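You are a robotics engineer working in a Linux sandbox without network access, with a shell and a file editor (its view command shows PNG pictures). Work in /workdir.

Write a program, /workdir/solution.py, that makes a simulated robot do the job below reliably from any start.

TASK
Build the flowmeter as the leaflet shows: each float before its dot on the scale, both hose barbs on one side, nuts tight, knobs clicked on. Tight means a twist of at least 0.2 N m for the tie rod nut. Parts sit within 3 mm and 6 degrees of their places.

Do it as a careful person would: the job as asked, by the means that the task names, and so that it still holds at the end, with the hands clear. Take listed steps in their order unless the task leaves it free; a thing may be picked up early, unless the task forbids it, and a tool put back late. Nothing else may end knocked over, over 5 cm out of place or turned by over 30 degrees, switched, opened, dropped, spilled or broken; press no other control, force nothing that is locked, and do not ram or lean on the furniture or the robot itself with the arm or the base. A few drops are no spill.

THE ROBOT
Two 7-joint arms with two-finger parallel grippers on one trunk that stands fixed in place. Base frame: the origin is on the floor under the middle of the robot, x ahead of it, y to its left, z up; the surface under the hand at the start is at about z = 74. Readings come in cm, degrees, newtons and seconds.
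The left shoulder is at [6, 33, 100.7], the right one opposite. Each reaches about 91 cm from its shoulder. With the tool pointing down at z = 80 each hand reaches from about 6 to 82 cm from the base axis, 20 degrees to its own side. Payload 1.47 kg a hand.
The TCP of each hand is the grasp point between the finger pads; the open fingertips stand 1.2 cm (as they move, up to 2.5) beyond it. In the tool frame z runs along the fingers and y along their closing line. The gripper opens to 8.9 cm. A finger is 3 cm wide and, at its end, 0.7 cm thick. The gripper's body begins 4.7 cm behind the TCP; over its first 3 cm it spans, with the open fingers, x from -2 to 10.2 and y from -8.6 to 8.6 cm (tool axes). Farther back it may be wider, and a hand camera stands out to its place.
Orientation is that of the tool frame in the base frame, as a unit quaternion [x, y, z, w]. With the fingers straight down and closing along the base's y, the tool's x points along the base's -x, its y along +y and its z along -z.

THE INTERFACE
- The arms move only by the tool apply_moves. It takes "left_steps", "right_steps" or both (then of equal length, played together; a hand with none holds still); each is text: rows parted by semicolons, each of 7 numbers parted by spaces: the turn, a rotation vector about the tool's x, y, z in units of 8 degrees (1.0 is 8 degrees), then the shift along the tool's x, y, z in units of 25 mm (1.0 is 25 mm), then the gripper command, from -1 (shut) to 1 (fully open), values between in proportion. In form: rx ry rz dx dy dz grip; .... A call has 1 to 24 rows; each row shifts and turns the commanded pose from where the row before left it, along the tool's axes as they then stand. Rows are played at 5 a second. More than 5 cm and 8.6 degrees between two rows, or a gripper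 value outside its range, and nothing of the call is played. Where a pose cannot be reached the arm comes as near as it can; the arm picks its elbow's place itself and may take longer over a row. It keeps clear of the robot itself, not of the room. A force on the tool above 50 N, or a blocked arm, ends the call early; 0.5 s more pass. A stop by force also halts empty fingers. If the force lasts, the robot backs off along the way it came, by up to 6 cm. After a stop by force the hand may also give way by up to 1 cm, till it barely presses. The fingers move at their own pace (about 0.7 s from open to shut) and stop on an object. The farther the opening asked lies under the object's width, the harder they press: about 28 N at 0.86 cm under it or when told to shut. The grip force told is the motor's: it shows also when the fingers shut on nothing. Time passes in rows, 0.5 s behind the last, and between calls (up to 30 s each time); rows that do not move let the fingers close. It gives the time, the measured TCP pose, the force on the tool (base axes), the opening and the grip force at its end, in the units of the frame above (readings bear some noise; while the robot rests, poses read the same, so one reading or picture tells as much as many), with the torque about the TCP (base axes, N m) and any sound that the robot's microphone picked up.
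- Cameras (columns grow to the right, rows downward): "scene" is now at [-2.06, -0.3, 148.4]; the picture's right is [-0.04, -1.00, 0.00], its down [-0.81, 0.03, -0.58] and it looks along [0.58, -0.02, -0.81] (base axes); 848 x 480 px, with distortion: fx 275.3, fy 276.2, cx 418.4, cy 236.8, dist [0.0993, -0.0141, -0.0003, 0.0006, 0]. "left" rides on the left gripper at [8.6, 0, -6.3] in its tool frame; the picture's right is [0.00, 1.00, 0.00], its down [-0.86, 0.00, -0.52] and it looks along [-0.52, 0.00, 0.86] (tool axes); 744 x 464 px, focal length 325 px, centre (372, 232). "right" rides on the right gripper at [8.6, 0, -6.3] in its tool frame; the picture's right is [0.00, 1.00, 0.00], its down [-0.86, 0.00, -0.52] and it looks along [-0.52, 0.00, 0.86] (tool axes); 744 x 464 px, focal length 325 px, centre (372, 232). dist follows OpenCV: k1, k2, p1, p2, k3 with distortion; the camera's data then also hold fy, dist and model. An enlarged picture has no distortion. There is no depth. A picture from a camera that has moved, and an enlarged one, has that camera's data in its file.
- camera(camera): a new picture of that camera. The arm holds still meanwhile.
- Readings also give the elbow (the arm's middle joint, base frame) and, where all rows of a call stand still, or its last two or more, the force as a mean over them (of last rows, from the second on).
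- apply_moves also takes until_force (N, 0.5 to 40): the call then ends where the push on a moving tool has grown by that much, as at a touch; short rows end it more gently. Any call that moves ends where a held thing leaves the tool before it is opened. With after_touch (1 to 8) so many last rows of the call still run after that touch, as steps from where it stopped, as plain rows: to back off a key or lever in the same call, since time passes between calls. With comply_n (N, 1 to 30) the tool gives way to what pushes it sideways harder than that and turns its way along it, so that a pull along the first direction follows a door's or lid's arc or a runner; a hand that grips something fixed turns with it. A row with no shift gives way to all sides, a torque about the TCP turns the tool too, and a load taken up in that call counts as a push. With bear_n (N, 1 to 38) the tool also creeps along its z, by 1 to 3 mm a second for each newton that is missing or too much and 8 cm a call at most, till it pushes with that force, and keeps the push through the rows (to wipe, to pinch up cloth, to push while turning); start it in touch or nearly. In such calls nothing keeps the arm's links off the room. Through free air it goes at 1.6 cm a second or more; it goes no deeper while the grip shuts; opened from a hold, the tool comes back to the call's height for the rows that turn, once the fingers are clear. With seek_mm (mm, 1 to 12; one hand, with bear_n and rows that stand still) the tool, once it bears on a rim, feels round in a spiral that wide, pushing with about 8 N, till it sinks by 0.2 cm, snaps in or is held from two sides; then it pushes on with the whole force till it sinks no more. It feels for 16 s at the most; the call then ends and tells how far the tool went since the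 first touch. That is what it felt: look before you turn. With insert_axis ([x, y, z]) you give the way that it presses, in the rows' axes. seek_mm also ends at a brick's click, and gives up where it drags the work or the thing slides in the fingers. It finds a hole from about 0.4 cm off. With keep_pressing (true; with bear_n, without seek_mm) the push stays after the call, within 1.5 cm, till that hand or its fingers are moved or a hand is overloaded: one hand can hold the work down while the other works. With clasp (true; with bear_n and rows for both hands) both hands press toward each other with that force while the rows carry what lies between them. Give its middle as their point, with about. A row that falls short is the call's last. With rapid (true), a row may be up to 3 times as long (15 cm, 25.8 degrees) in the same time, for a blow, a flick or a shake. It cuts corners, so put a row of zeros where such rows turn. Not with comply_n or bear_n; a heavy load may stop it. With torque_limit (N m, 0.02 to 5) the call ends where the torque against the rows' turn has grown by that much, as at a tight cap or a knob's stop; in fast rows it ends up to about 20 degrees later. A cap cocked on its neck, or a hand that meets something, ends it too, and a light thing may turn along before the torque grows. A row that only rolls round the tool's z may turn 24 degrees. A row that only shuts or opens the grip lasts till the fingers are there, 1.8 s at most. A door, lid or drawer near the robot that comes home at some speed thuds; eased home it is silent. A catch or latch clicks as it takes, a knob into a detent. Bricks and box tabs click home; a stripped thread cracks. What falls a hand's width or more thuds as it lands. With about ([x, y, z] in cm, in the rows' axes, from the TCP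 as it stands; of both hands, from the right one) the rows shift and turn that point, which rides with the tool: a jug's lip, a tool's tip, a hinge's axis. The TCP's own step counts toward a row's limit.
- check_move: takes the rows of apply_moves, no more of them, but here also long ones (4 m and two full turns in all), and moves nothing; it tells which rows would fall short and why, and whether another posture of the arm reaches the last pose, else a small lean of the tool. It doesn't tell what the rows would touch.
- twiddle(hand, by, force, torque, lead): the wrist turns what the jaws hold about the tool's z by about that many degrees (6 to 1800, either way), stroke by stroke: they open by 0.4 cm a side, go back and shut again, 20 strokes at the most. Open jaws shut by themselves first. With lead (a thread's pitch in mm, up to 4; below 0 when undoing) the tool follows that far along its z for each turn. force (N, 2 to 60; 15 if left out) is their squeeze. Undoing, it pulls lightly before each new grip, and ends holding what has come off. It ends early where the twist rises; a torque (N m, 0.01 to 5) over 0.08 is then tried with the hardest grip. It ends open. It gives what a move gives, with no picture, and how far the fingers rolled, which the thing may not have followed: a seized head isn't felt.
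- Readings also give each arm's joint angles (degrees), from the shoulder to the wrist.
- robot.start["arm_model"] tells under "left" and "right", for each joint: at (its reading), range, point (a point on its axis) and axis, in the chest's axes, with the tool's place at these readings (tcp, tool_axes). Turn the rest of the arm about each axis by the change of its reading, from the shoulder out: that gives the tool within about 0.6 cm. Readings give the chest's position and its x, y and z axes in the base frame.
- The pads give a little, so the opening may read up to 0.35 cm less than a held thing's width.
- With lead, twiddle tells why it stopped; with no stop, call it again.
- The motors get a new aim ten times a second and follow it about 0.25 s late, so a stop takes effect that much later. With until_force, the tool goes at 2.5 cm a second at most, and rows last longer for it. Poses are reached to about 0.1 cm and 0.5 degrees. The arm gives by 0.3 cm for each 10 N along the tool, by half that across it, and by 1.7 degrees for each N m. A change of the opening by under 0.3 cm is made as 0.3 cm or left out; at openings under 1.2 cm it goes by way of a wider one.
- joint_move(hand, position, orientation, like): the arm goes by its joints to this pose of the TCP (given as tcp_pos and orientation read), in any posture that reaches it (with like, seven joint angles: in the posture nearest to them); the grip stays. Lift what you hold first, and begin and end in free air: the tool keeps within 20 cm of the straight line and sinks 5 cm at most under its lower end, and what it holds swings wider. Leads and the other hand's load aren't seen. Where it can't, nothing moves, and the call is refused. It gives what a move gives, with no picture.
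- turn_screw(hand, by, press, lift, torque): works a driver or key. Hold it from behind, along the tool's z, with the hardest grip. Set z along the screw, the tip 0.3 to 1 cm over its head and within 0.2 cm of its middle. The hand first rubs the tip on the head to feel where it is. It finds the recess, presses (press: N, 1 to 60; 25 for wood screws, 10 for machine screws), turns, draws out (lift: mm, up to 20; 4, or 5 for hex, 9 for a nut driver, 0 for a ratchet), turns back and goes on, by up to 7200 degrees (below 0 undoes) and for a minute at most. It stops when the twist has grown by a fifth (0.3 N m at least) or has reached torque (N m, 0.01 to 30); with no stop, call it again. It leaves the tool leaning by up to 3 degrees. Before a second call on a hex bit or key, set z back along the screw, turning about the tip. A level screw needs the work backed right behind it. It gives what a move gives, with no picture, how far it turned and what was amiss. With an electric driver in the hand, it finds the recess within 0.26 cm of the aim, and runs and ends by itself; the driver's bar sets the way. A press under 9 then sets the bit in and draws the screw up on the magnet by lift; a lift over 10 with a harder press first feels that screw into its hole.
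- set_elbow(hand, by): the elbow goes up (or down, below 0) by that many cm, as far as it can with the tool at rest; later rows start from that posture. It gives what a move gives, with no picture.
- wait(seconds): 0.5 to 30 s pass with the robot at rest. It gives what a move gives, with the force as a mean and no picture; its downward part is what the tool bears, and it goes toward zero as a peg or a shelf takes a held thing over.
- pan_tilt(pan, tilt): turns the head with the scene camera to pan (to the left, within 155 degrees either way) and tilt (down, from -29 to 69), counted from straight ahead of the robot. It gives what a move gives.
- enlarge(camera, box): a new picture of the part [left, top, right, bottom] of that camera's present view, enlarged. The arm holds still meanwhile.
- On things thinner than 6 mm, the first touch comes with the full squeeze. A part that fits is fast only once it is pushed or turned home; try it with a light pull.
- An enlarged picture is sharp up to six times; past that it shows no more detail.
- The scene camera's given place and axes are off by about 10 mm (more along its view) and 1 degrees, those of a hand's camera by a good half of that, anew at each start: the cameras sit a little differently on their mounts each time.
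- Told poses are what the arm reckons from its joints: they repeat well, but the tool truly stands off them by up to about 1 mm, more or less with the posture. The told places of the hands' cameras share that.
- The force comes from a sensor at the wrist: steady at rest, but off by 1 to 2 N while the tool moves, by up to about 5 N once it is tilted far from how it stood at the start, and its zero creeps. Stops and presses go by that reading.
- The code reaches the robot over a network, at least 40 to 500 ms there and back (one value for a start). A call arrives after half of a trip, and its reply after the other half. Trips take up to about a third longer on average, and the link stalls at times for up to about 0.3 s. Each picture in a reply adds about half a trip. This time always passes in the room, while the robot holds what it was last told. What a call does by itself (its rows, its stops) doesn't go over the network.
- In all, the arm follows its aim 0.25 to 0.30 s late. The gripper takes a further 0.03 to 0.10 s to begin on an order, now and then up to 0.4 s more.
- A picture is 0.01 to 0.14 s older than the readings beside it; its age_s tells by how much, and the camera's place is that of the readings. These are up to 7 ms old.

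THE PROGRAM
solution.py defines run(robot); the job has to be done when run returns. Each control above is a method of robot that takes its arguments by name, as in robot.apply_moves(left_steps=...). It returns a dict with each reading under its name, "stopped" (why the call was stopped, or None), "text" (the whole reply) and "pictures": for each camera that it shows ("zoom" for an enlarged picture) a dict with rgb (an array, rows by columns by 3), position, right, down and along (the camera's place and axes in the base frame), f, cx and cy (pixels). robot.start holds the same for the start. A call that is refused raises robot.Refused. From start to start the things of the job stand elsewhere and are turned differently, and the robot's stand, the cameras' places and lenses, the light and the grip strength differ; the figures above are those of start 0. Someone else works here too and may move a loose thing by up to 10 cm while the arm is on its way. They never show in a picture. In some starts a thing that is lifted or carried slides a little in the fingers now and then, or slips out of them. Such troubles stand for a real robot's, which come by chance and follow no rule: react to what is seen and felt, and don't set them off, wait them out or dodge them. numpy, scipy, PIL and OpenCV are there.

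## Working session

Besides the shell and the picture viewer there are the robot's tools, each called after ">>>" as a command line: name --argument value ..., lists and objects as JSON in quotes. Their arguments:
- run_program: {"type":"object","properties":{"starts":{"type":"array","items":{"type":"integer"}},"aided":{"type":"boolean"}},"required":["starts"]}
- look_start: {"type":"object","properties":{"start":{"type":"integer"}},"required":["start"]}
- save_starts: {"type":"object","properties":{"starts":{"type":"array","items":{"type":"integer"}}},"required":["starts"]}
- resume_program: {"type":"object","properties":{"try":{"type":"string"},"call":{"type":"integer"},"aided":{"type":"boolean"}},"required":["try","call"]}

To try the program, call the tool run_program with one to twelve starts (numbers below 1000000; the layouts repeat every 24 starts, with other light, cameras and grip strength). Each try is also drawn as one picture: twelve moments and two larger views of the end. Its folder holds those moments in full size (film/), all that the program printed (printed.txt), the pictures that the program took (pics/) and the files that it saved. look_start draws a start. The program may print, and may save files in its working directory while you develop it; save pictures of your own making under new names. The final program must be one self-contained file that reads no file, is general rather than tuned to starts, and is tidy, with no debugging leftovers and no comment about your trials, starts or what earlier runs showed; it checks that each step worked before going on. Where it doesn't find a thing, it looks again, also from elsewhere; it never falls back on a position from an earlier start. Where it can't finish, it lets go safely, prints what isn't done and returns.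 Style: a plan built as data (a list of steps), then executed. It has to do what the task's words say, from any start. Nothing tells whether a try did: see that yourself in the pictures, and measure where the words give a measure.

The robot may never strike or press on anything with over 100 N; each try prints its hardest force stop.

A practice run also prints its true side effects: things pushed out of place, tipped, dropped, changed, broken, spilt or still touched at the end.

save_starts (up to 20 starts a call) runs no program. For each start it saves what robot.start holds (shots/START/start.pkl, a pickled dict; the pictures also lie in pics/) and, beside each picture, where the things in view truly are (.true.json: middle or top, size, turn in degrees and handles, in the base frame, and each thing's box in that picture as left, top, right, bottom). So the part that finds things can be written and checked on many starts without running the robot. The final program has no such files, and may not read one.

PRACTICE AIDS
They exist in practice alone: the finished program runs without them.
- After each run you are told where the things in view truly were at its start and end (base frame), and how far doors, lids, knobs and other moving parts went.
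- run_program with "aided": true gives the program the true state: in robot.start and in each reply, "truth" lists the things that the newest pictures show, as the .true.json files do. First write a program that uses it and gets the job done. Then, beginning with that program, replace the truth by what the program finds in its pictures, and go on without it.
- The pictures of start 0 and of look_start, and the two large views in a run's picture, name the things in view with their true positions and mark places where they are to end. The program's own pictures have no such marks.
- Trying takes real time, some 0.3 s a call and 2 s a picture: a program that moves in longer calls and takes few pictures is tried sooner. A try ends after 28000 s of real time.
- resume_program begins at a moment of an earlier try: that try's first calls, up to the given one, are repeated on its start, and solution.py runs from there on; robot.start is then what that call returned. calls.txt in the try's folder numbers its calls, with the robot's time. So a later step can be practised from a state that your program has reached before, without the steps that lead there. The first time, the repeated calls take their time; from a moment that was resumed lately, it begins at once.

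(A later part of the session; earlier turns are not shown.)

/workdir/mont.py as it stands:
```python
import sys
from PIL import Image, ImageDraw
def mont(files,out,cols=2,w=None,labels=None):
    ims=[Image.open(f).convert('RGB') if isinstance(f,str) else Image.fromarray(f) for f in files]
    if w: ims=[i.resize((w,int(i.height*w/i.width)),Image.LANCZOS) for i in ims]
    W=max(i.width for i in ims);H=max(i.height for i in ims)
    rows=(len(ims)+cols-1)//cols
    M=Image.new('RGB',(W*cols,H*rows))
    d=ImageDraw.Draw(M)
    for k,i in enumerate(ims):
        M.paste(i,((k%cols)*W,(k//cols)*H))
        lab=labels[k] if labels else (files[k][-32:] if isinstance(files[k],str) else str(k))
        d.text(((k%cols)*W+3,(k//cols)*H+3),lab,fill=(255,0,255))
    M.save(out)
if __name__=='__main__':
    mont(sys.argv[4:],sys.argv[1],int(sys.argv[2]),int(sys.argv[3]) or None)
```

```bash
cd /workdir && cat src/01_geometry.py src/03_fitting.py src/05_kinematics.py; cat dev/common.py
```

```text
"""Builds the flowmeter of the leaflet. Lengths are in cm, angles in degrees, forces in N."""
import itertools
from dataclasses import dataclass, field

import cv2
import numpy as np
from scipy.spatial.transform import Rotation

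# ---------------------------------------------------------------- frames and solids

X, Y, Z = np.eye(3)


def unit(v):
    v = np.asarray(v, float)
    return v / np.maximum(np.linalg.norm(v, axis=-1, keepdims=True), 1e-12)


def wrap(angle):
    return (angle + 180.0) % 360.0 - 180.0


def frame(position=(0, 0, 0), rotation=None):
    pose = np.eye(4)
    pose[:3, 3] = position
    if rotation is not None:
        pose[:3, :3] = rotation
    return pose


def shift(x=0.0, y=0.0, z=0.0):
    return frame((x, y, z))


def turn(axis, angle=1.0):
    """The turn by the rotation vector axis * angle."""
    return frame(rotation=cv2.Rodrigues(np.radians(np.asarray(axis, float) * angle))[0])


def inverse(pose):
    return frame(-pose[:3, :3].T @ pose[:3, 3], pose[:3, :3].T)


def carry(pose, points):
    return np.asarray(points, float) @ pose[:3, :3].T + pose[:3, 3]


def flat(x, y, z, heading=0.0):
    return shift(x, y, z) @ turn(Z, heading)


def heading_of(vector):
    return float(np.degrees(np.arctan2(vector[1], vector[0])))


def angle_between(a, b):
    return float(np.degrees(np.arccos(np.clip(unit(a) @ unit(b), -1, 1))))


def rotation_vector(pose):
    return Rotation.from_matrix(pose[..., :3, :3]).as_rotvec(degrees=True)


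def nudge(twist):
    """A small motion from its three shifts and three turns."""
    return shift(*twist[:3]) @ turn(twist[3:])


def segment(a, b, step):
    """Points along a straight edge, with their directions."""
    a, b = np.asarray(a, float), np.asarray(b, float)
    count = max(2, int(np.linalg.norm(b - a) / step + 0.37))
    along = (np.arange(count)[:, None] + 0.5) / count
    return a + along * (b - a), np.tile(unit(b - a), (count, 1))


def circle(radius, height, step):
    count = max(12, int(2 * np.pi * radius / step + 0.37))
    angle = np.arange(count) * 2 * np.pi / count
    cos, sin = np.cos(angle), np.sin(angle)
    return (np.column_stack([radius * cos, radius * sin, np.full(count, height)]),
            np.column_stack([-sin, cos, np.zeros(count)]))


class Box:
    def __init__(self, xs, ys, zs, pose=None, edged=True):
        self.low, self.high = np.sort([xs, ys, zs], axis=1).T.astype(float)
        self.pose = np.eye(4) if pose is None else pose
        self.edged = edged

    def distance(self, points):
        out = np.maximum(self.low - points, points - self.high)
        return np.linalg.norm(np.maximum(out, 0), axis=-1) + np.minimum(out.max(-1), 0)

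    def edges(self, eye, step):
        corners = list(itertools.product(*zip(self.low, self.high)))
        return [segment(corners[a], corners[a | bit], step)
                for a in range(8) for bit in (1, 2, 4) if self.edged and not a & bit]


class Lathe:
    """A body turned about z. Its profile lists (radius, height) anticlockwise."""

    def __init__(self, profile, pose=None, edged=True):
        self.profile = np.array(profile, float)
        self.pose = np.eye(4) if pose is None else pose
        self.edged = edged
        self.sides = [(a, b) for a, b in zip(self.profile, np.roll(self.profile, -1, 0)) if a[0] or b[0]]
        radius, height = self.profile.T
        self.low = np.array([-radius.max(), -radius.max(), height.min()])
        self.high = np.array([radius.max(), radius.max(), height.max()])

    def distance(self, points):
        radius, height = np.hypot(points[..., 0], points[..., 1]), points[..., 2]
        nearest, inside = np.full(radius.shape, np.inf), np.zeros(radius.shape, bool)
        for a, b in self.sides:
            (dr, dh), r, h = b - a, radius - a[0], height - a[1]
            along = np.clip((r * dr + h * dh) / (dr * dr + dh * dh), 0, 1)
            nearest = np.minimum(nearest, (r - along * dr) ** 2 + (h - along * dh) ** 2)
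            if dh:
                inside ^= ((a[1] > height) != (b[1] > height)) & (r < h * dr / dh)
        return np.sqrt(nearest) * np.where(inside, -1, 1)

    def edges(self, eye, step):
        if not self.edged:
            return []
        found = [circle(radius, height, step) for radius, height in self.profile if radius]
        bearing, away = np.arctan2(eye[1], eye[0]), np.hypot(eye[0], eye[1])
        for a, b in self.sides:
            dr, dh = b - a
            if dh > 0 and abs(cos := (a[0] + dr / dh * (eye[2] - a[1])) / (away + 1e-9)) < 1:
                for angle in (bearing - np.arccos(cos), bearing + np.arccos(cos)):
                    out = np.array([np.cos(angle), np.sin(angle), 0])
                    found.append(segment(a[0] * out + a[1] * Z, b[0] * out + b[1] * Z, step))
        return found


def cylinder(radius, bottom, top, pose=None, edged=True):
    return Lathe([(0, bottom), (radius, bottom), (radius, top), (0, top)], pose, edged)


class Ring:
    """A round edge on a surface."""

    def __init__(self, radius, pose):
        self.radius, self.pose = radius, pose

    def edges(self, eye, step):
        return [circle(self.radius, 0.0, step)]


class Oblong:
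    """Four straight edges on a surface."""

    def __init__(self, half_length, half_width, pose):
        self.corners = np.array([(1, 1, 0), (-1, 1, 0), (-1, -1, 0), (1, -1, 0)]) * (half_length, half_width, 0)
        self.pose = pose

    def edges(self, eye, step):
        return [segment(a, b, step) for a, b in zip(self.corners, np.roll(self.corners, 1, 0))]


class Shape:
    """Solids, and further edges on them. A clear shape hides nothing behind it."""

    def __init__(self, solids, marks=(), clear=False):
        self.solids, self.marks, self.clear = list(solids), list(marks), clear
        self.corners = np.vstack([carry(s.pose, list(itertools.product(*zip(s.low, s.high)))) for s in self.solids])
        self.low, self.high = self.corners.min(0), self.corners.max(0)
        self.middle, self.radius = (self.low + self.high) / 2, np.linalg.norm(self.high - self.low) / 2

    def distance(self, points):
        return np.min([s.distance((points - s.pose[:3, 3]) @ s.pose[:3, :3]) for s in self.solids], axis=0)

    def edges(self, eye, step):
        """Points on all edges and outlines as seen from eye, their directions, and which lie on marks."""
        points, directions, marked = [], [], []
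        for piece in self.solids + self.marks:
            for p, d in piece.edges(carry(inverse(piece.pose), eye), step):
                points.append(carry(piece.pose, p))
                directions.append(d @ piece.pose[:3, :3].T)
                marked.append(np.full(len(p), piece in self.marks))
        return np.vstack(points), np.vstack(directions), np.concatenate(marked)

    def hides(self, points, eye, first=0.03):
        """Whether the shape stands between each point and the eye."""
        hidden = np.zeros(len(points), bool)
        if self.clear:
            return hidden
        rays, length = unit(eye - points), np.linalg.norm(eye - points, axis=1)
        nearest = np.einsum("ij,ij->i", self.middle - points, rays)
        miss = np.linalg.norm(points + np.maximum(nearest, 0)[:, None] * rays - self.middle, axis=1)
        gone, end = np.maximum(first, nearest - self.radius), np.minimum(length, nearest + self.radius)
        live = np.flatnonzero(miss < self.radius)
        for count in range(40):
            if not len(live):
                break
            gap = self.distance(points[live] + gone[live, None] * rays[live])
            hidden[live] = gap < -0.003
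            gone[live] += np.maximum(gap, 0.02 + 0.015 * count)
            live = live[~hidden[live] & (gone[live] < end[live])]
        return hidden


# ---------------------------------------------------------------- pictures, and shapes fitted to them

class Picture:
    """The pixels of a picture without distortion, and the maps made from them."""

    def __init__(self, data):
        self.rgb = np.ascontiguousarray(data["rgb"], dtype=np.uint8)
        self.f, self.centre = float(data["f"]), np.array([data["cx"], data["cy"]], float)
        self.size = np.array(self.rgb.shape[1::-1])
        axes = Rotation.from_matrix(np.column_stack([data["right"], data["down"], data["along"]])).as_matrix()
        self.told = frame(data["position"], axes)
        self.tone = cv2.GaussianBlur(np.log(self.rgb.astype(np.float32) + 20), (0, 0), 0.8)
        self.maps = {}

    def edge_maps(self, slack):
        """For eight directions: how well an edge within slack pixels runs that way."""
        if slack not in self.maps:
            dx, dy = (cv2.Sobel(self.tone, cv2.CV_32F, *order, scale=1 / 8) for order in ((1, 0), (0, 1)))
            xx, yy, xy = (cv2.GaussianBlur((a * b).sum(2), (0, 0), 1.0) for a, b in ((dx, dx), (dy, dy), (dx, dy)))
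            disc = cv2.getStructuringElement(cv2.MORPH_ELLIPSE, (2 * slack + 1,) * 2)
            maps = []
            for angle in np.arange(8) * np.pi / 4:
                energy = np.maximum((xx - yy) * np.cos(angle) + 2 * xy * np.sin(angle) - 0.5 * (xx + yy), 0)
                strength = cv2.dilate(energy / (energy + 0.03 ** 2), disc)
                maps.append(cv2.GaussianBlur(strength, (0, 0), 0.6 * slack + 0.3))
            maps = np.array(maps, np.float32)
            self.maps[slack] = maps - 0.5 * maps.mean(0)
        return self.maps[slack]


class View:
    """A picture, where its camera stood, and the (shape, pose) pairs that may be in the way."""

    def __init__(self, picture, camera, screens=()):
        self.picture, self.camera, self.screens = picture, camera, list(screens)
        self.eye = camera[:3, 3]

    def depth(self, points):
        return (points - self.eye) @ self.camera[:3, 2]

    def project(self, points):
        seen = (points - self.eye) @ self.camera[:3, :3]
        return self.picture.centre + self.picture.f * seen[..., :2] / np.maximum(seen[..., 2:], 0.5)

    def rays(self, pixels):
        across = (np.asarray(pixels, float) - self.picture.centre) / self.picture.f
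        return np.concatenate([across, np.ones_like(across[..., :1])], -1) @ self.camera[:3, :3].T

    def at_height(self, pixels, height):
        rays = self.rays(pixels)
        return self.eye + rays * (height - self.eye[2]) / np.minimum(rays[..., 2:], -1e-3)

    def inside(self, pixels, margin=0.0):
        return np.all((pixels >= margin) & (pixels <= self.picture.size - 1 - margin), axis=-1)

    def scale(self, point):
        """Pixels to the cm at that point."""
        return self.picture.f / max(self.depth(point), 1.0)

    def screened(self, points):
        hidden = np.zeros(len(points), bool)
        for shape, pose in self.screens:
            back, live = inverse(pose), np.flatnonzero(~hidden)
            hidden[live] = shape.hides(carry(back, points[live]), carry(back, self.eye))
        return hidden

    def sample(self, image, pixels):
        """The image at any array of pixel places."""
        flat_list = pixels.reshape(-1, 2).astype(np.float32)
        count = len(flat_list)
        grid = np.resize(flat_list, (count // 4096 + 1, min(4096, count + 1), 2))
        values = cv2.remap(image, grid, None, cv2.INTER_LINEAR, borderMode=cv2.BORDER_REPLICATE)
        return values.reshape((-1,) + image.shape[2:])[:count].reshape(pixels.shape[:-1] + image.shape[2:])

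    def outline(self, shape, pose, spacing=5.0, margin=2.0):
        """The edge points that should show (in the shape's frame), their pixels and the edges' normals."""
        eye = carry(inverse(pose), self.eye)
        step = max(spacing / self.scale(carry(pose, shape.middle)), shape.radius / 150)
        points, directions, marked = shape.edges(eye, step)
        placed = carry(pose, points)
        pixels = self.project(placed)
        along = self.project(placed + 0.01 * directions @ pose[:3, :3].T) - pixels
        keep = np.flatnonzero(self.inside(pixels, margin) & (self.depth(placed) > 2)
                              & (np.linalg.norm(along, axis=1) > 0.002 * self.picture.f / self.depth(placed)))
        keep = keep[~shape.hides(points[keep], eye, np.where(marked[keep], 0.45, 0.03))]
        keep = keep[~self.screened(placed[keep])]
        return points[keep], pixels[keep], unit(along[keep, ::-1] * (1, -1))

    def nearest_edges(self, pixels, normals, reach):
        """How far along each normal the likeliest edge lies, and how clear it is (0 to 1)."""
        if not len(pixels):
            return np.zeros(0), np.zeros(0)
        offsets = np.arange(-np.ceil(reach) - 2, np.ceil(reach) + 2.1, 0.5)
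        beside = normals[:, None, None, ::-1] * (1, -1) * np.arange(-2, 3)[:, None]
        places = pixels[:, None, None] + normals[:, None, None] * offsets[:, None, None] + beside
        profile = self.sample(self.picture.tone, places).mean(2)
        slope = np.linalg.norm(profile[:, 2:] - profile[:, :-2], axis=2)
        before, here, after, offsets = slope[:, :-2], slope[:, 1:-1], slope[:, 2:], offsets[2:-2]
        clear = np.where((here >= before) & (here > after), np.clip((here - 0.012) / (here + 0.04), 0, 1), 0)
        best = np.argmax(clear * np.sqrt(here) * np.exp(-2 * (offsets / reach) ** 2), axis=1)
        pick = np.arange(len(pixels)), best
        bend = np.minimum(before[pick] - 2 * here[pick] + after[pick], -1e-9)
        return offsets[best] + np.clip(0.25 * (before[pick] - after[pick]) / bend, -0.5, 0.5), clear[pick]

    def support(self, shape, pose, tolerance=0.04):
        """The share of the shape's edges that the picture shows in place, and how many were tested."""
        _, pixels, normals = self.outline(shape, pose)
        slack = 0.6 + tolerance * self.scale(carry(pose, shape.middle))
        offset, clear = self.nearest_edges(pixels, normals, 2 * slack)
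        hits = np.minimum(2.5 * clear, 1) * np.exp(-0.5 * (offset / slack) ** 4)
        return float(hits.sum() / (len(hits) + 3)), len(hits)


def align(scene, spread, reaches, start=None):
    """Fits numbers to pictures. scene(numbers) lists (view, shape, pose); spread is their doubt about zero."""
    spread = np.asarray(spread, float)
    numbers = np.zeros(len(spread)) if start is None else np.array(start, float)
    for reach in reaches:
        matches = []
        for view, shape, pose in scene(numbers):
            points, pixels, normals = view.outline(shape, pose)
            offset, clear = view.nearest_edges(pixels, normals, reach)
            matches.append((points, normals, (pixels * normals).sum(1) + offset, clear))

        def misfit(numbers):
            return np.concatenate([(view.project(carry(pose, points)) * normals).sum(1) - found for
                                   (view, _, pose), (points, normals, found, _) in zip(scene(numbers), matches)])

        error, clear = misfit(numbers), np.concatenate([match[3] for match in matches])
        slopes = np.column_stack([(misfit(numbers + 1e-3 * step) - error) / 1e-3 for step in np.eye(len(spread))])
        change = np.zeros(len(spread))
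        for width in np.linspace(0.6, 0.25, 6) * reach:
            weighted = slopes.T * clear / (1 + ((error + slopes @ change) / width) ** 2) ** 2 / 4
            change = -np.linalg.solve(weighted @ slopes + np.diag(spread ** -2),
                                      weighted @ error + numbers / spread ** 2)
        numbers += change
    return numbers


def edge_scores(view, shape, pose, motions, slack):
    """How well the shape's edges meet the picture's after each of many small motions in its frame."""
    points, pixels, normals = view.outline(shape, pose, spacing=max(4, 1.5 * slack), margin=-40)
    if len(points) < 8:
        return np.zeros(len(motions))
    thin = max(1, len(points) // 250)
    points, normals = points[::thin], normals[::thin]
    way = np.round(np.arctan2(normals[:, 1], normals[:, 0]) * 8 / np.pi).astype(int) % 8
    maps, scores = view.picture.edge_maps(slack), []
    for some in np.array_split(pose @ motions, len(motions) // 2000 + 1):
        moved = np.round(view.project(points @ some[:, :3, :3].transpose(0, 2, 1) + some[:, None, :3, 3])).astype(int)
        inside = view.inside(moved)
        moved *= inside[..., None]
        scores.append((maps[way, moved[..., 1], moved[..., 0]] * inside).sum(1) / (len(points) + 8))
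    return np.concatenate(scores)


@dataclass
class Fit:
    pose: np.ndarray
    support: float
    tested: int


def fit(views, shape, guess, doubt, pivot=None, tries=3):
    """The pose near the guess that the views show. doubt holds three shifts and three turns in the pivot's frame."""
    doubt = np.asarray(doubt, float)
    free = np.flatnonzero(doubt)
    pivot = frame(carry(guess, shape.middle)) if pivot is None else pivot
    inner = inverse(guess) @ pivot
    scale = max(view.scale(pivot[:3, 3]) for view in views)
    arm = np.linalg.norm(shape.corners - inner[:3, 3], axis=1).max()
    travel = doubt[free] * scale * np.where(free < 3, 1, np.radians(0.7 * arm))
    slack = next((s for s in (2, 3, 4, 6, 9) if np.prod(2 * np.floor(travel / s / 1.5) + 1) < 12000), 13)
    axes = [np.linspace(-1, 1, 2 * n + 1) * d * bool(n) for n, d in zip((travel / slack / 1.5).astype(int), doubt[free])]
    twists = np.zeros((np.prod([len(a) for a in axes]), 6))
    twists[:, free] = np.stack(np.meshgrid(*axes), -1).reshape(-1, len(free))
    motions = np.tile(np.eye(4), (len(twists), 1, 1))
    motions[:, :3, :3], motions[:, :3, 3] = Rotation.from_rotvec(twists[:, 3:], degrees=True).as_matrix(), twists[:, :3]
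    scores = sum(edge_scores(view, shape, guess, inner @ motions @ inverse(inner), slack) for view in views)
    scores *= 1 - 0.1 * ((twists[:, free] / doubt[free]) ** 2).mean(1)

    def posed(numbers):
        return pivot @ nudge(np.bincount(free, numbers, 6)) @ inverse(inner)

    fits = []
    for _ in range(tries):
        best = np.argmax(scores)
        if fits and scores[best] < 0.8 * top:
            break
        top = top if fits else max(scores[best], 1e-6)
        start = twists[best, free]
        scores[(np.abs(twists[:, free] - start) / doubt[free] * travel).max(1) < 3.2 * slack] = -1
        reaches = [r for r in (14, 9, 6, 4) if r <= 2 * slack] + [3, 2.5, 2]
        pose = posed(align(lambda n: [(view, shape, posed(n)) for view in views], doubt[free], reaches, start))
        shares, counts = np.array([view.support(shape, pose) for view in views]).T
        fits.append(Fit(pose, float(shares @ counts / max(counts.sum(), 1)), int(counts.sum())))
    return max(fits, key=lambda found: found.support)


# ---------------------------------------------------------------- the arm's joints

class Chain:
    """The joints of one arm. Postures are arrays of seven angles; all methods take many at once."""

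    def __init__(self, model, chest):
        self.at, self.range = np.array(model["at"]), np.array(model["range"])
        self.points = carry(chest, model["point"])
        self.axes = unit(np.array(model["axis"]) @ chest[:3, :3].T)
        self.tool = chest @ frame(model["tcp"], Rotation.from_matrix(np.transpose(model["tool_axes"])).as_matrix())
        self.shoulder = self.points[0]
        self.cross = np.array([np.cross(np.eye(3), axis) for axis in self.axes])

    def forward(self, postures):
        """The tool's poses, and each joint's point and axis."""
        count = len(postures)
        rotation, offset = np.tile(np.eye(3), (count, 1, 1)), np.zeros((count, 3))
        points, axes = np.empty((count, 7, 3)), np.empty((count, 7, 3))
        angles = np.radians(postures - self.at)[..., None, None]
        for k, cross in enumerate(self.cross):
            points[:, k], axes[:, k] = rotation @ self.points[k] + offset, rotation @ self.axes[k]
            rotation = rotation @ (np.eye(3) + np.sin(angles[:, k]) * cross + (1 - np.cos(angles[:, k])) * cross @ cross)
            offset = points[:, k] - rotation @ self.points[k]
        poses = np.tile(np.eye(4), (count, 1, 1))
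        poses[:, :3, :3], poses[:, :3, 3] = rotation, offset
        return poses @ self.tool, points, axes

    def solve(self, poses, seeds=None):
        """Postures with the elbow up for these poses, and whether each is reached with room in all joints."""
        poses = np.asarray(poses).reshape(-1, 4, 4)
        if seeds is None:
            away = poses[:, :3, 3] - 20 * poses[:, :3, 2] - self.shoulder
            postures = np.tile([0.0, 10.0, 0.0, 100.0, 0.0, 80.0, 0.0], (len(poses), 1))
            postures[:, 0] = np.degrees(np.arctan2(away[:, 1], away[:, 0])) * np.sign(self.axes[0, 2])
            tool, _, axes = self.forward(postures)
            wanted = poses[:, :3, 0]
            postures[:, 6] = np.degrees(np.arctan2((np.cross(tool[:, :3, 0], wanted) * axes[:, 6]).sum(1),
                                                   (tool[:, :3, 0] * wanted).sum(1)))
        else:
            postures = np.array(np.broadcast_to(seeds, (len(poses), 7)), float)
        low, high = self.range[:, 0] + JOINT_MARGIN, self.range[:, 1] - JOINT_MARGIN
        for count in range(30):
            tool, points, axes = self.forward(postures)
            error = np.hstack([poses[:, :3, 3] - tool[:, :3, 3], 20 * np.radians(rotation_vector(
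                poses[:, :3, :3] @ tool[:, :3, :3].transpose(0, 2, 1)))])
            size = np.linalg.norm(error, axis=1)
            if size.max() < 0.02 and count > 5:
                break
            slopes = np.concatenate([np.cross(axes, tool[:, None, :3, 3] - points), 20 * axes], axis=2)
            back = slopes @ np.linalg.inv(slopes.transpose(0, 2, 1) @ slopes + 2 * np.eye(6))
            pull = -np.radians(postures) * (0, 0, 0.6, 0, 0.15, 0, 0) * (count < 18 and seeds is None)
            wish = error * np.minimum(1, 15 / (size + 1e-9))[:, None] - np.einsum("nji,nj->ni", slopes, pull)
            postures += np.degrees(np.clip(np.einsum("nji,ni->nj", back, wish) + pull, -0.5, 0.5))
            postures[:, 6] = wrap(postures[:, 6])
            postures[:, :6] = np.clip(postures[:, :6], low[:6], high[:6])
        stretch = np.linalg.norm(points[:, 4] - self.shoulder, axis=1)
        return postures, (size < 0.1) & (stretch < FULL_STRETCH) & (np.abs(postures[:, 6]) < high[6])


JOINT_MARGIN = 8.0
FULL_STRETCH = 63.5
import sys,pickle,glob,json,time
sys.path.insert(0,'/workdir')
from mont import mont
for f in sorted(glob.glob('/workdir/src/[0-9]*.py')):
    exec(compile(open(f).read(),f,'exec'))
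np.set_printoptions(precision=3,suppress=True,linewidth=160)
def draw(view,items,col=(255,0,255),im=None):
    im=view.picture.rgb.copy() if im is None else im
    for shape,pose in items:
        _,px,n=view.outline(shape,pose,spacing=4)
        for u in px: cv2.circle(im,(int(round(u[0]*16)),int(round(u[1]*16))),10,col,-1,cv2.LINE_AA,4)
    return im
def geofit(items,G,x,sp,fixed=(),reaches=(8,6,4,3,3,2.5,2,2),gs=.15):
    """items(x) -> [(view, shapefn, pose)]"""
    keys=[k for k in G if k not in fixed]; nx=len(x); x=np.array(x,float)
    for reach in reaches:
        M=[]
        for v,sf,p in items(x):
            s=sf(G);eye=carry(inverse(p),v.eye); step=max(5/v.scale(carry(p,s.middle)),s.radius/150)
            pts,px,n=v.outline(s,p); off,cl=v.nearest_edges(px,n,reach)
            from scipy.spatial import cKDTree
            idx=cKDTree(s.edges(eye,step)[0]).query(pts)[1]
            M.append((eye,step,idx,n,(px*n).sum(1)+off,cl,pts))
        def res(x,g=None):
            return np.concatenate([(v.project(carry(p,pts if g is None else sf(g).edges(e,st)[0][idx]))*n).sum(1)-fo for (v,sf,p),(e,st,idx,n,fo,cl,pts) in zip(items(x),M)])
        r=res(x); J=np.column_stack([(res(x+1e-4*e)-r)/1e-4 for e in np.eye(nx)]+[(res(x,{**G,k:G[k]+1e-7})-r)/1e-7 for k in keys]); cl=np.concatenate([m[5] for m in M]); d=np.zeros(J.shape[1])
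        P=np.r_[np.array(sp,float)**-2,np.ones(len(keys))/gs**2]
        for _ in range(8):
            W=J.T*cl/(1+((r+J@d)/(.3*reach))**2)**2/4; d=-np.linalg.solve(W@J+np.diag(P),W@r+P*np.r_[x,np.zeros(len(keys))])
        x=x+d[:nx]; G={**G,**{k:G[k]+e for k,e in zip(keys,d[nx:])}}
    print({k:round(float(v),3) for k,v in G.items()},'med',np.median(abs(r)))
    return G,x
```

>>> resume_program --try "009_start3" --call 152 --aided true

```text
start 3: the program ran to its end; ended at 673 s after 198 calls; force stops 0; side effects: none; picture: runs/010_start3/film.png
truly, at the start (base frame, cm): flowmeter base middle [53.6, 1.3, 82.2], turned -90.0 degrees; seal cup middle [25.0, 11.7, 75.1], turned -153.0 degrees; flow tube middle [49.9, 38.9, 80.7], turned -81.0 degrees; blue float middle [36.0, 12.1, 75.1], turned 35.0 degrees; float stop middle [40.8, 3.0, 74.9], turned 118.0 degrees; seal cup middle [73.9, -17.9, 75.1], turned -105.0 degrees; flow tube middle [50.9, 32.4, 80.7], turned -81.0 degrees; red float middle [25.3, 17.9, 75.1], turned -150.0 degrees; float stop middle [44.7, 7.6, 74.9], turned -24.0 degrees; seal cup middle [40.4, -36.7, 75.1], turned -82.0 degrees; flow tube middle [51.9, 26.0, 80.7], turned -81.0 degrees; gold float middle [31.0, 10.4, 75.1], turned -89.0 degrees; float stop middle [30.8, 14.5, 74.9], turned -33.0 degrees; scale plate middle [55.8, -21.2, 79.9], turned -84.0 degrees; tube guard middle [50.2, -21.8, 79.9], turned -84.0 degrees; valve block middle [35.3, -5.1, 75.9], turned -178.0 degrees
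truly, at the end (base frame, cm): flowmeter base middle [53.7, 1.3, 82.2], turned -90.0 degrees; seal cup middle [53.7, 1.8, 77.3], turned -154.0 degrees; flow tube middle [49.9, 38.9, 80.7], turned -81.0 degrees; blue float middle [53.7, 1.7, 80.3], turned 45.0 degrees; float stop middle [53.7, 1.8, 87.3], turned 123.0 degrees; seal cup middle [73.9, -17.9, 75.1], turned -105.0 degrees; flow tube middle [53.7, 1.8, 81.8], turned -169.0 degrees; red float middle [25.3, 17.9, 75.1], turned -150.0 degrees; float stop middle [44.7, 7.6, 74.9], turned -24.0 degrees; seal cup middle [40.4, -36.7, 75.1], turned -82.0 degrees; flow tube middle [51.9, 26.0, 80.7], turned -81.0 degrees; gold float middle [31.0, 10.4, 75.1], turned -89.0 degrees; float stop middle [30.8, 14.5, 74.9], turned -33.0 degrees; scale plate middle [56.3, 1.7, 82.2], turned -90.0 degrees; tube guard middle [51.0, 1.9, 81.5], turned -90.0 degrees; valve block middle [33.4, 3.4, 75.9], turned -174.0 degrees
,0) 89.37:-1(0,1) 89.20:-1(0,1) 89.09:-1(-0,1) 88.87:-1(-0,0) 88.75:-1(0,1) 88.61:-1(0,0) 88.52:-1(-0,0) 88.35:-1(0,0) 88.13:-1(-0,1) 88.05:-0(0,1) 88.04:2(-0,0) 88.02:5(-1,-1) 88.02:6(-0,-1)
 t339 [51.01, 1.84, 88.01] F [0.2, 0.6, -0.5] M [-0.07, 0.06, 0.0] w 0.99 gf 0.0 
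[('tube guard', [51.0, 1.8, 81.5], -90.0, 0)]
grip t357 [36.27, -4.97, 77.03] F [0.1, 0.6, -0.3] M [-0.08, 0.02, 0.01] w 0.0 gf 22.7 
up t361 [36.24, -4.97, 80.07] F [-0.4, 0.7, -0.5] M [-0.1, -0.03, 0.0] w 0.0 gf 22.5 
 t376 [53.68, 1.8, 91.23] F [-0.2, 0.4, -0.5] M [-0.04, -0.02, -0.01] w 0.0 gf 23.0 
  probe 91.18:-0(0,0) 90.93:0(-0,0) 90.88:-0(0,0) 90.68:-0(0,0) 90.70:2(0,0) 90.68:4(-0,-0) 90.68:7(-1,-0) 90.68:9(-0,-1) 90.68:10(-1,-1) 90.68:13(-1,-1)
 t390 [53.8, 1.88, 90.68] F [-0.5, 0.4, -0.6] M [-0.05, -0.06, -0.01] w 4.0 gf 0.1 
[('valve block', [33.4, 3.4, 75.9], -174.0, 0)]
grip t408 [32.82, -12.68, 76.73] F [-0.2, 0.5, -0.5] M [-0.07, -0.03, -0.01] w 2.53 gf 28.1 
up t411 [32.87, -12.75, 79.69] F [-0.1, 0.8, -0.9] M [-0.12, 0.0, -0.01] w 2.53 gf 27.8 
  probe 93.25:-0(-0,-0) 93.15:1(-1,-2) 93.15:3(-2,-3) 93.15:6(-3,-4)
tw t477 [53.69, -6.22, 92.91] F [0.0, 0.6, -0.3] M [-0.08, 0.02, 0.0] w 3.84 gf 0.3 ['fingers rolled: 720.0', 'strokes: 6']
.0, 1.0]]
 [16.1, 17.0, 15.0, 102.3, -5.1, 61.3, 33.2]
tw t528 [53.74, -6.21, 92.67] F [-0.1, 0.7, -0.2] M [-0.11, 0.0, 0.0] w 3.84 gf 0.0 ['fingers rolled: 720.0', 'strokes: 6']
.0, 1.0]]
 [19.3, 17.1, 11.3, 102.2, -3.8, 61.2, 32.7]
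tw t578 [53.64, -6.21, 92.33] F [0.1, 0.5, -0.3] M [-0.07, 0.03, 0.0] w 3.8 gf 0.1 ['fingers rolled: 720.0', 'strokes: 6']
.0, 1.0]]
 [20.1, 17.7, 10.3, 101.7, -3.1, 61.9, 32.1]
grip t596 [25.98, -11.0, 77.01] F [0.0, 0.5, -0.2] M [-0.08, 0.02, 0.01] w 1.96 gf 28.0 
up t599 [26.0, -11.06, 79.99] F [0.1, 0.6, -0.4] M [-0.1, 0.03, 0.0] w 1.96 gf 28.1 
  probe 93.72:-0(0,0) 93.58:-0(0,1) 93.35:-0(0,1) 93.30:-0(0,0) 93.07:-0(-0,0) 92.95:-0(-0,0) 92.78:-0(-0,0) 92.66:-0(-0,0) 92.46:-0(0,0) 92.39:-0(0,0) 92.21:-0(0,0) 92.04:-0(0,1) 91.91:-0(0,1) 91.71:-0(0,1) 91.63:-0(0,0) 91.39:-0(0,1) 91.32:-0(0,0) 91.22:1(0,0) 91.22:3(-0,-0) 91.21:5(0,0) 91.25:7(-1,-0) 91.20:9(-1,-0) 91.12:10(-1,-0) 91.17:13(-1,-0) 91.21:14(-1,-1) 91.23:17(-1,-0)
  probe 91.23:15(-1,0) 91.20:13(-1,0) 91.20:11(-0,0) 91.23:9(0,0) 91.24:7(-0,1) 91.24:5(1,1) 91.23:3(0,1) 91.21:2(1,1) 91.25:0(0,1) 91.43:-1(0,0) 91.56:-0(0,0) 91.76:-0(0,1) 91.90:-0(0,1) 92.04:-0(0,1) 92.26:-0(0,1) 92.34:-0(-0,1) 92.46:-1(-0,0) 92.63:-0(0,0) 92.74:-1(0,0) 92.92:-0(-0,1)
```

```bash
cd /workdir && cat runs/010_start3/printed.txt | head -30; ls runs/010_start3/pics; cat mont.py
```

```text
dict_keys(['stopped', 'text', 'time_s', 'left_tcp_pos', 'left_orientation', 'left_force', 'left_moment', 'left_width', 'left_gripper_force', 'left_joint angles', 'left_elbow', 'right_tcp_pos', 'right_orientation', 'right_force', 'right_moment', 'right_width', 'right_gripper_force', 'right_joint angles', 'right_elbow', "left joints allow a turn about the tool's z of", 'chest position', 'chest axes', 'head pan, tilt', 'truth', 'pictures', 'arm_model'])
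jm [ 13. -21.  -0. 129.  -0.  72.  13.] [ True] [11.8, -21.3, 0.7, 129.3, 0.1, 71.9, 12.5] dt 4.5 [-0.03 -0.06  0.  ] []
grip t263 [55.73, -21.23, 86.4] F [0.4, 0.4, -0.4] M [-0.05, 0.07, 0.01] w 0.39 gf 26.1 
up t267 [55.79, -21.22, 89.44] F [0.2, 0.3, -1.1] M [-0.05, 0.04, -0.01] w 0.39 gf 26.1 
  probe 89.50:-1(0,1) 89.38:-1(0,0) 89.36:2(-0,-0) 89.36:4(-1,-1) 89.35:5(-1,-1) 89.34:7(-1,-2)
 t287 [56.5, 1.85, 89.33] F [0.1, 0.6, -0.6] M [-0.08, 0.02, -0.01] w 0.99 gf 0.1 
[('scale plate', [56.4, 1.8, 82.2], -90.0, 8)]
[('scale plate', [56.4, 1.8, 82.2], -90.0, 8)]
grip t305 [50.13, -21.77, 86.4] F [0.1, 0.5, -0.5] M [-0.08, 0.02, -0.01] w 0.39 gf 25.9 
up t309 [50.2, -21.78, 89.43] F [0.6, 0.9, -1.1] M [-0.13, 0.1, -0.01] w 0.39 gf 25.9 
  probe 89.53:-1(0,0) 89.37:-1(0,1) 89.20:-1(0,1) 89.09:-1(-0,1) 88.87:-1(-0,0) 88.75:-1(0,1) 88.61:-1(0,0) 88.52:-1(-0,0) 88.35:-1(0,0) 88.13:-1(-0,1) 88.05:-0(0,1) 88.04:2(-0,0) 88.02:5(-1,-1) 88.02:6(-0,-1)
 t339 [51.01, 1.84, 88.01] F [0.2, 0.6, -0.5] M [-0.07, 0.06, 0.0] w 0.99 gf 0.0 
[('tube guard', [51.0, 1.8, 81.5], -90.0, 0)]
grip t357 [36.27, -4.97, 77.03] F [0.1, 0.6, -0.3] M [-0.08, 0.02, 0.01] w 0.0 gf 22.7 
up t361 [36.24, -4.97, 80.07] F [-0.4, 0.7, -0.5] M [-0.1, -0.03, 0.0] w 0.0 gf 22.5 
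 t376 [53.68, 1.8, 91.23] F [-0.2, 0.4, -0.5] M [-0.04, -0.02, -0.01] w 0.0 gf 23.0 
  probe 91.18:-0(0,0) 90.93:0(-0,0) 90.88:-0(0,0) 90.68:-0(0,0) 90.70:2(0,0) 90.68:4(-0,-0) 90.68:7(-1,-0) 90.68:9(-0,-1) 90.68:10(-1,-1) 90.68:13(-1,-1)
 t390 [53.8, 1.88, 90.68] F [-0.5, 0.4, -0.6] M [-0.05, -0.06, -0.01] w 4.0 gf 0.1 
[('valve block', [33.4, 3.4, 75.9], -174.0, 0)]
grip t408 [32.82, -12.68, 76.73] F [-0.2, 0.5, -0.5] M [-0.07, -0.03, -0.01] w 2.53 gf 28.1 
up t411 [32.87, -12.75, 79.69] F [-0.1, 0.8, -0.9] M [-0.12, 0.0, -0.01] w 2.53 gf 27.8 
  probe 93.25:-0(-0,-0) 93.15:1(-1,-2) 93.15:3(-2,-3) 93.15:6(-3,-4)
tw t477 [53.69, -6.22, 92.91] F [0.0, 0.6, -0.3] M [-0.08, 0.02, 0.0] w 3.84 gf 0.3 ['fingers rolled: 720.0', 'strokes: 6']
.0, 1.0]]
 [16.1, 17.0, 15.0, 102.3, -5.1, 61.3, 33.2]
tw t528 [53.74, -6.21, 92.67] F [-0.1, 0.7, -0.2] M [-0.11, 0.0, 0.0] w 3.84 gf 0.0 ['fingers rolled: 720.0', 'strokes: 6']
.0, 1.0]]
 [19.3, 17.1, 11.3, 102.2, -3.8, 61.2, 32.7]
tw t578 [53.64, -6.21, 92.33] F [0.1, 0.5, -0.3] M [-0.07, 0.03, 0.0] w 3.8 gf 0.1 ['fingers rolled: 720.0', 'strokes: 6']
.0, 1.0]]
189_zoom.json
189_zoom.png
191_zoom.json
191_zoom.png
193_zoom.json
193_zoom.png
195_zoom.json
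195_zoom.png
208_zoom.json
208_zoom.png
214_zoom.json
214_zoom.png
224_zoom.json
224_zoom.png
236_zoom.json
236_zoom.png
260_zoom.json
260_zoom.png
272_zoom.json
272_zoom.png
279_zoom.json
279_zoom.png
294_zoom.json
294_zoom.png
306_zoom.json
306_zoom.png
312_zoom.json
312_zoom.png
317_zoom.json
317_zoom.png
320_zoom.json
320_zoom.png
323_zoom.json
323_zoom.png
326_zoom.json
326_zoom.png
328_zoom.json
328_zoom.png
339_zoom.json
339_zoom.png
346_zoom.json
346_zoom.png
374_zoom.json
374_zoom.png
397_zoom.json
397_zoom.png
398_zoom.json
398_zoom.png
import sys
from PIL import Image, ImageDraw
def mont(files,out,cols=2,w=None,labels=None):
    ims=[Image.open(f).convert('RGB') if isinstance(f,str) else Image.fromarray(f) for f in files]
    if w: ims=[i.resize((w,int(i.height*w/i.width)),Image.LANCZOS) for i in ims]
    W=max(i.width for i in ims);H=max(i.height for i in ims)
    rows=(len(ims)+cols-1)//cols
    M=Image.new('RGB',(W*cols,H*rows))
    d=ImageDraw.Draw(M)
    for k,i in enumerate(ims):
        M.paste(i,((k%cols)*W,(k//cols)*H))
        lab=labels[k] if labels else (files[k][-32:] if isinstance(files[k],str) else str(k))
        d.text(((k%cols)*W+3,(k//cols)*H+3),lab,fill=(255,0,255))
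    M.save(out)
if __name__=='__main__':
    mont(sys.argv[4:],sys.argv[1],int(sys.argv[2]),int(sys.argv[3]) or None)
```

View /workdir/runs/010_start3/film.png

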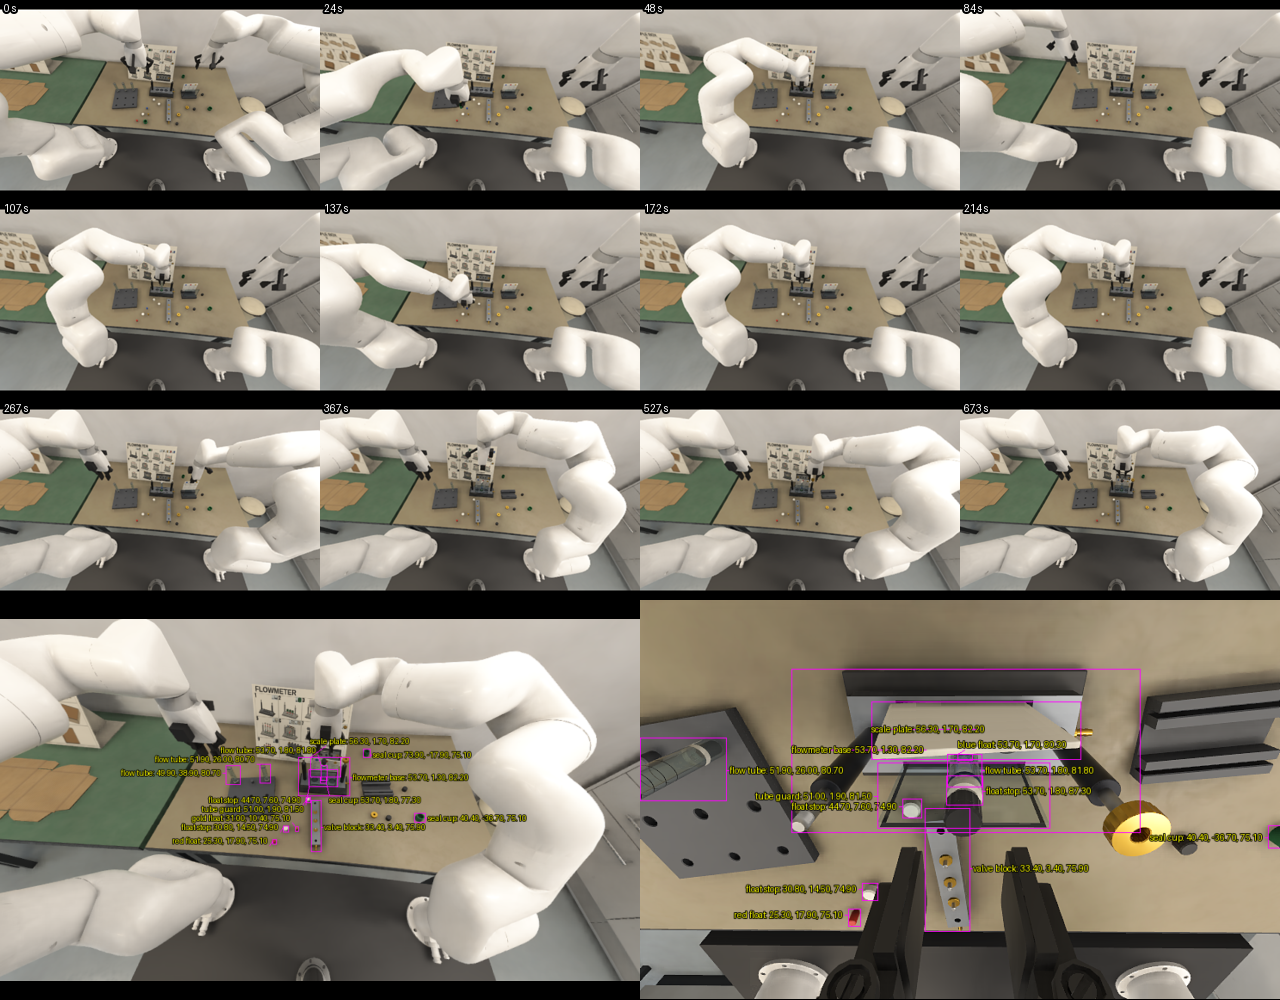

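```bash
cd /workdir && P=runs/010_start3/pics; python mont.py tmp/m1.png 2 744 $P/189_zoom.png $P/191_zoom.png $P/193_zoom.png $P/195_zoom.png $P/208_zoom.png $P/214_zoom.png;  python mont.py tmp/m2.png 2 744 $P/224_zoom.png $P/236_zoom.png $P/260_zoom.png $P/312_zoom.png $P/317_zoom.png $P/323_zoom.png; python mont.py tmp/m3.png 2 744 $P/326_zoom.png $P/328_zoom.png $P/339_zoom.png $P/346_zoom.png $P/374_zoom.png $P/398_zoom.png
```

```text
(no output)
```

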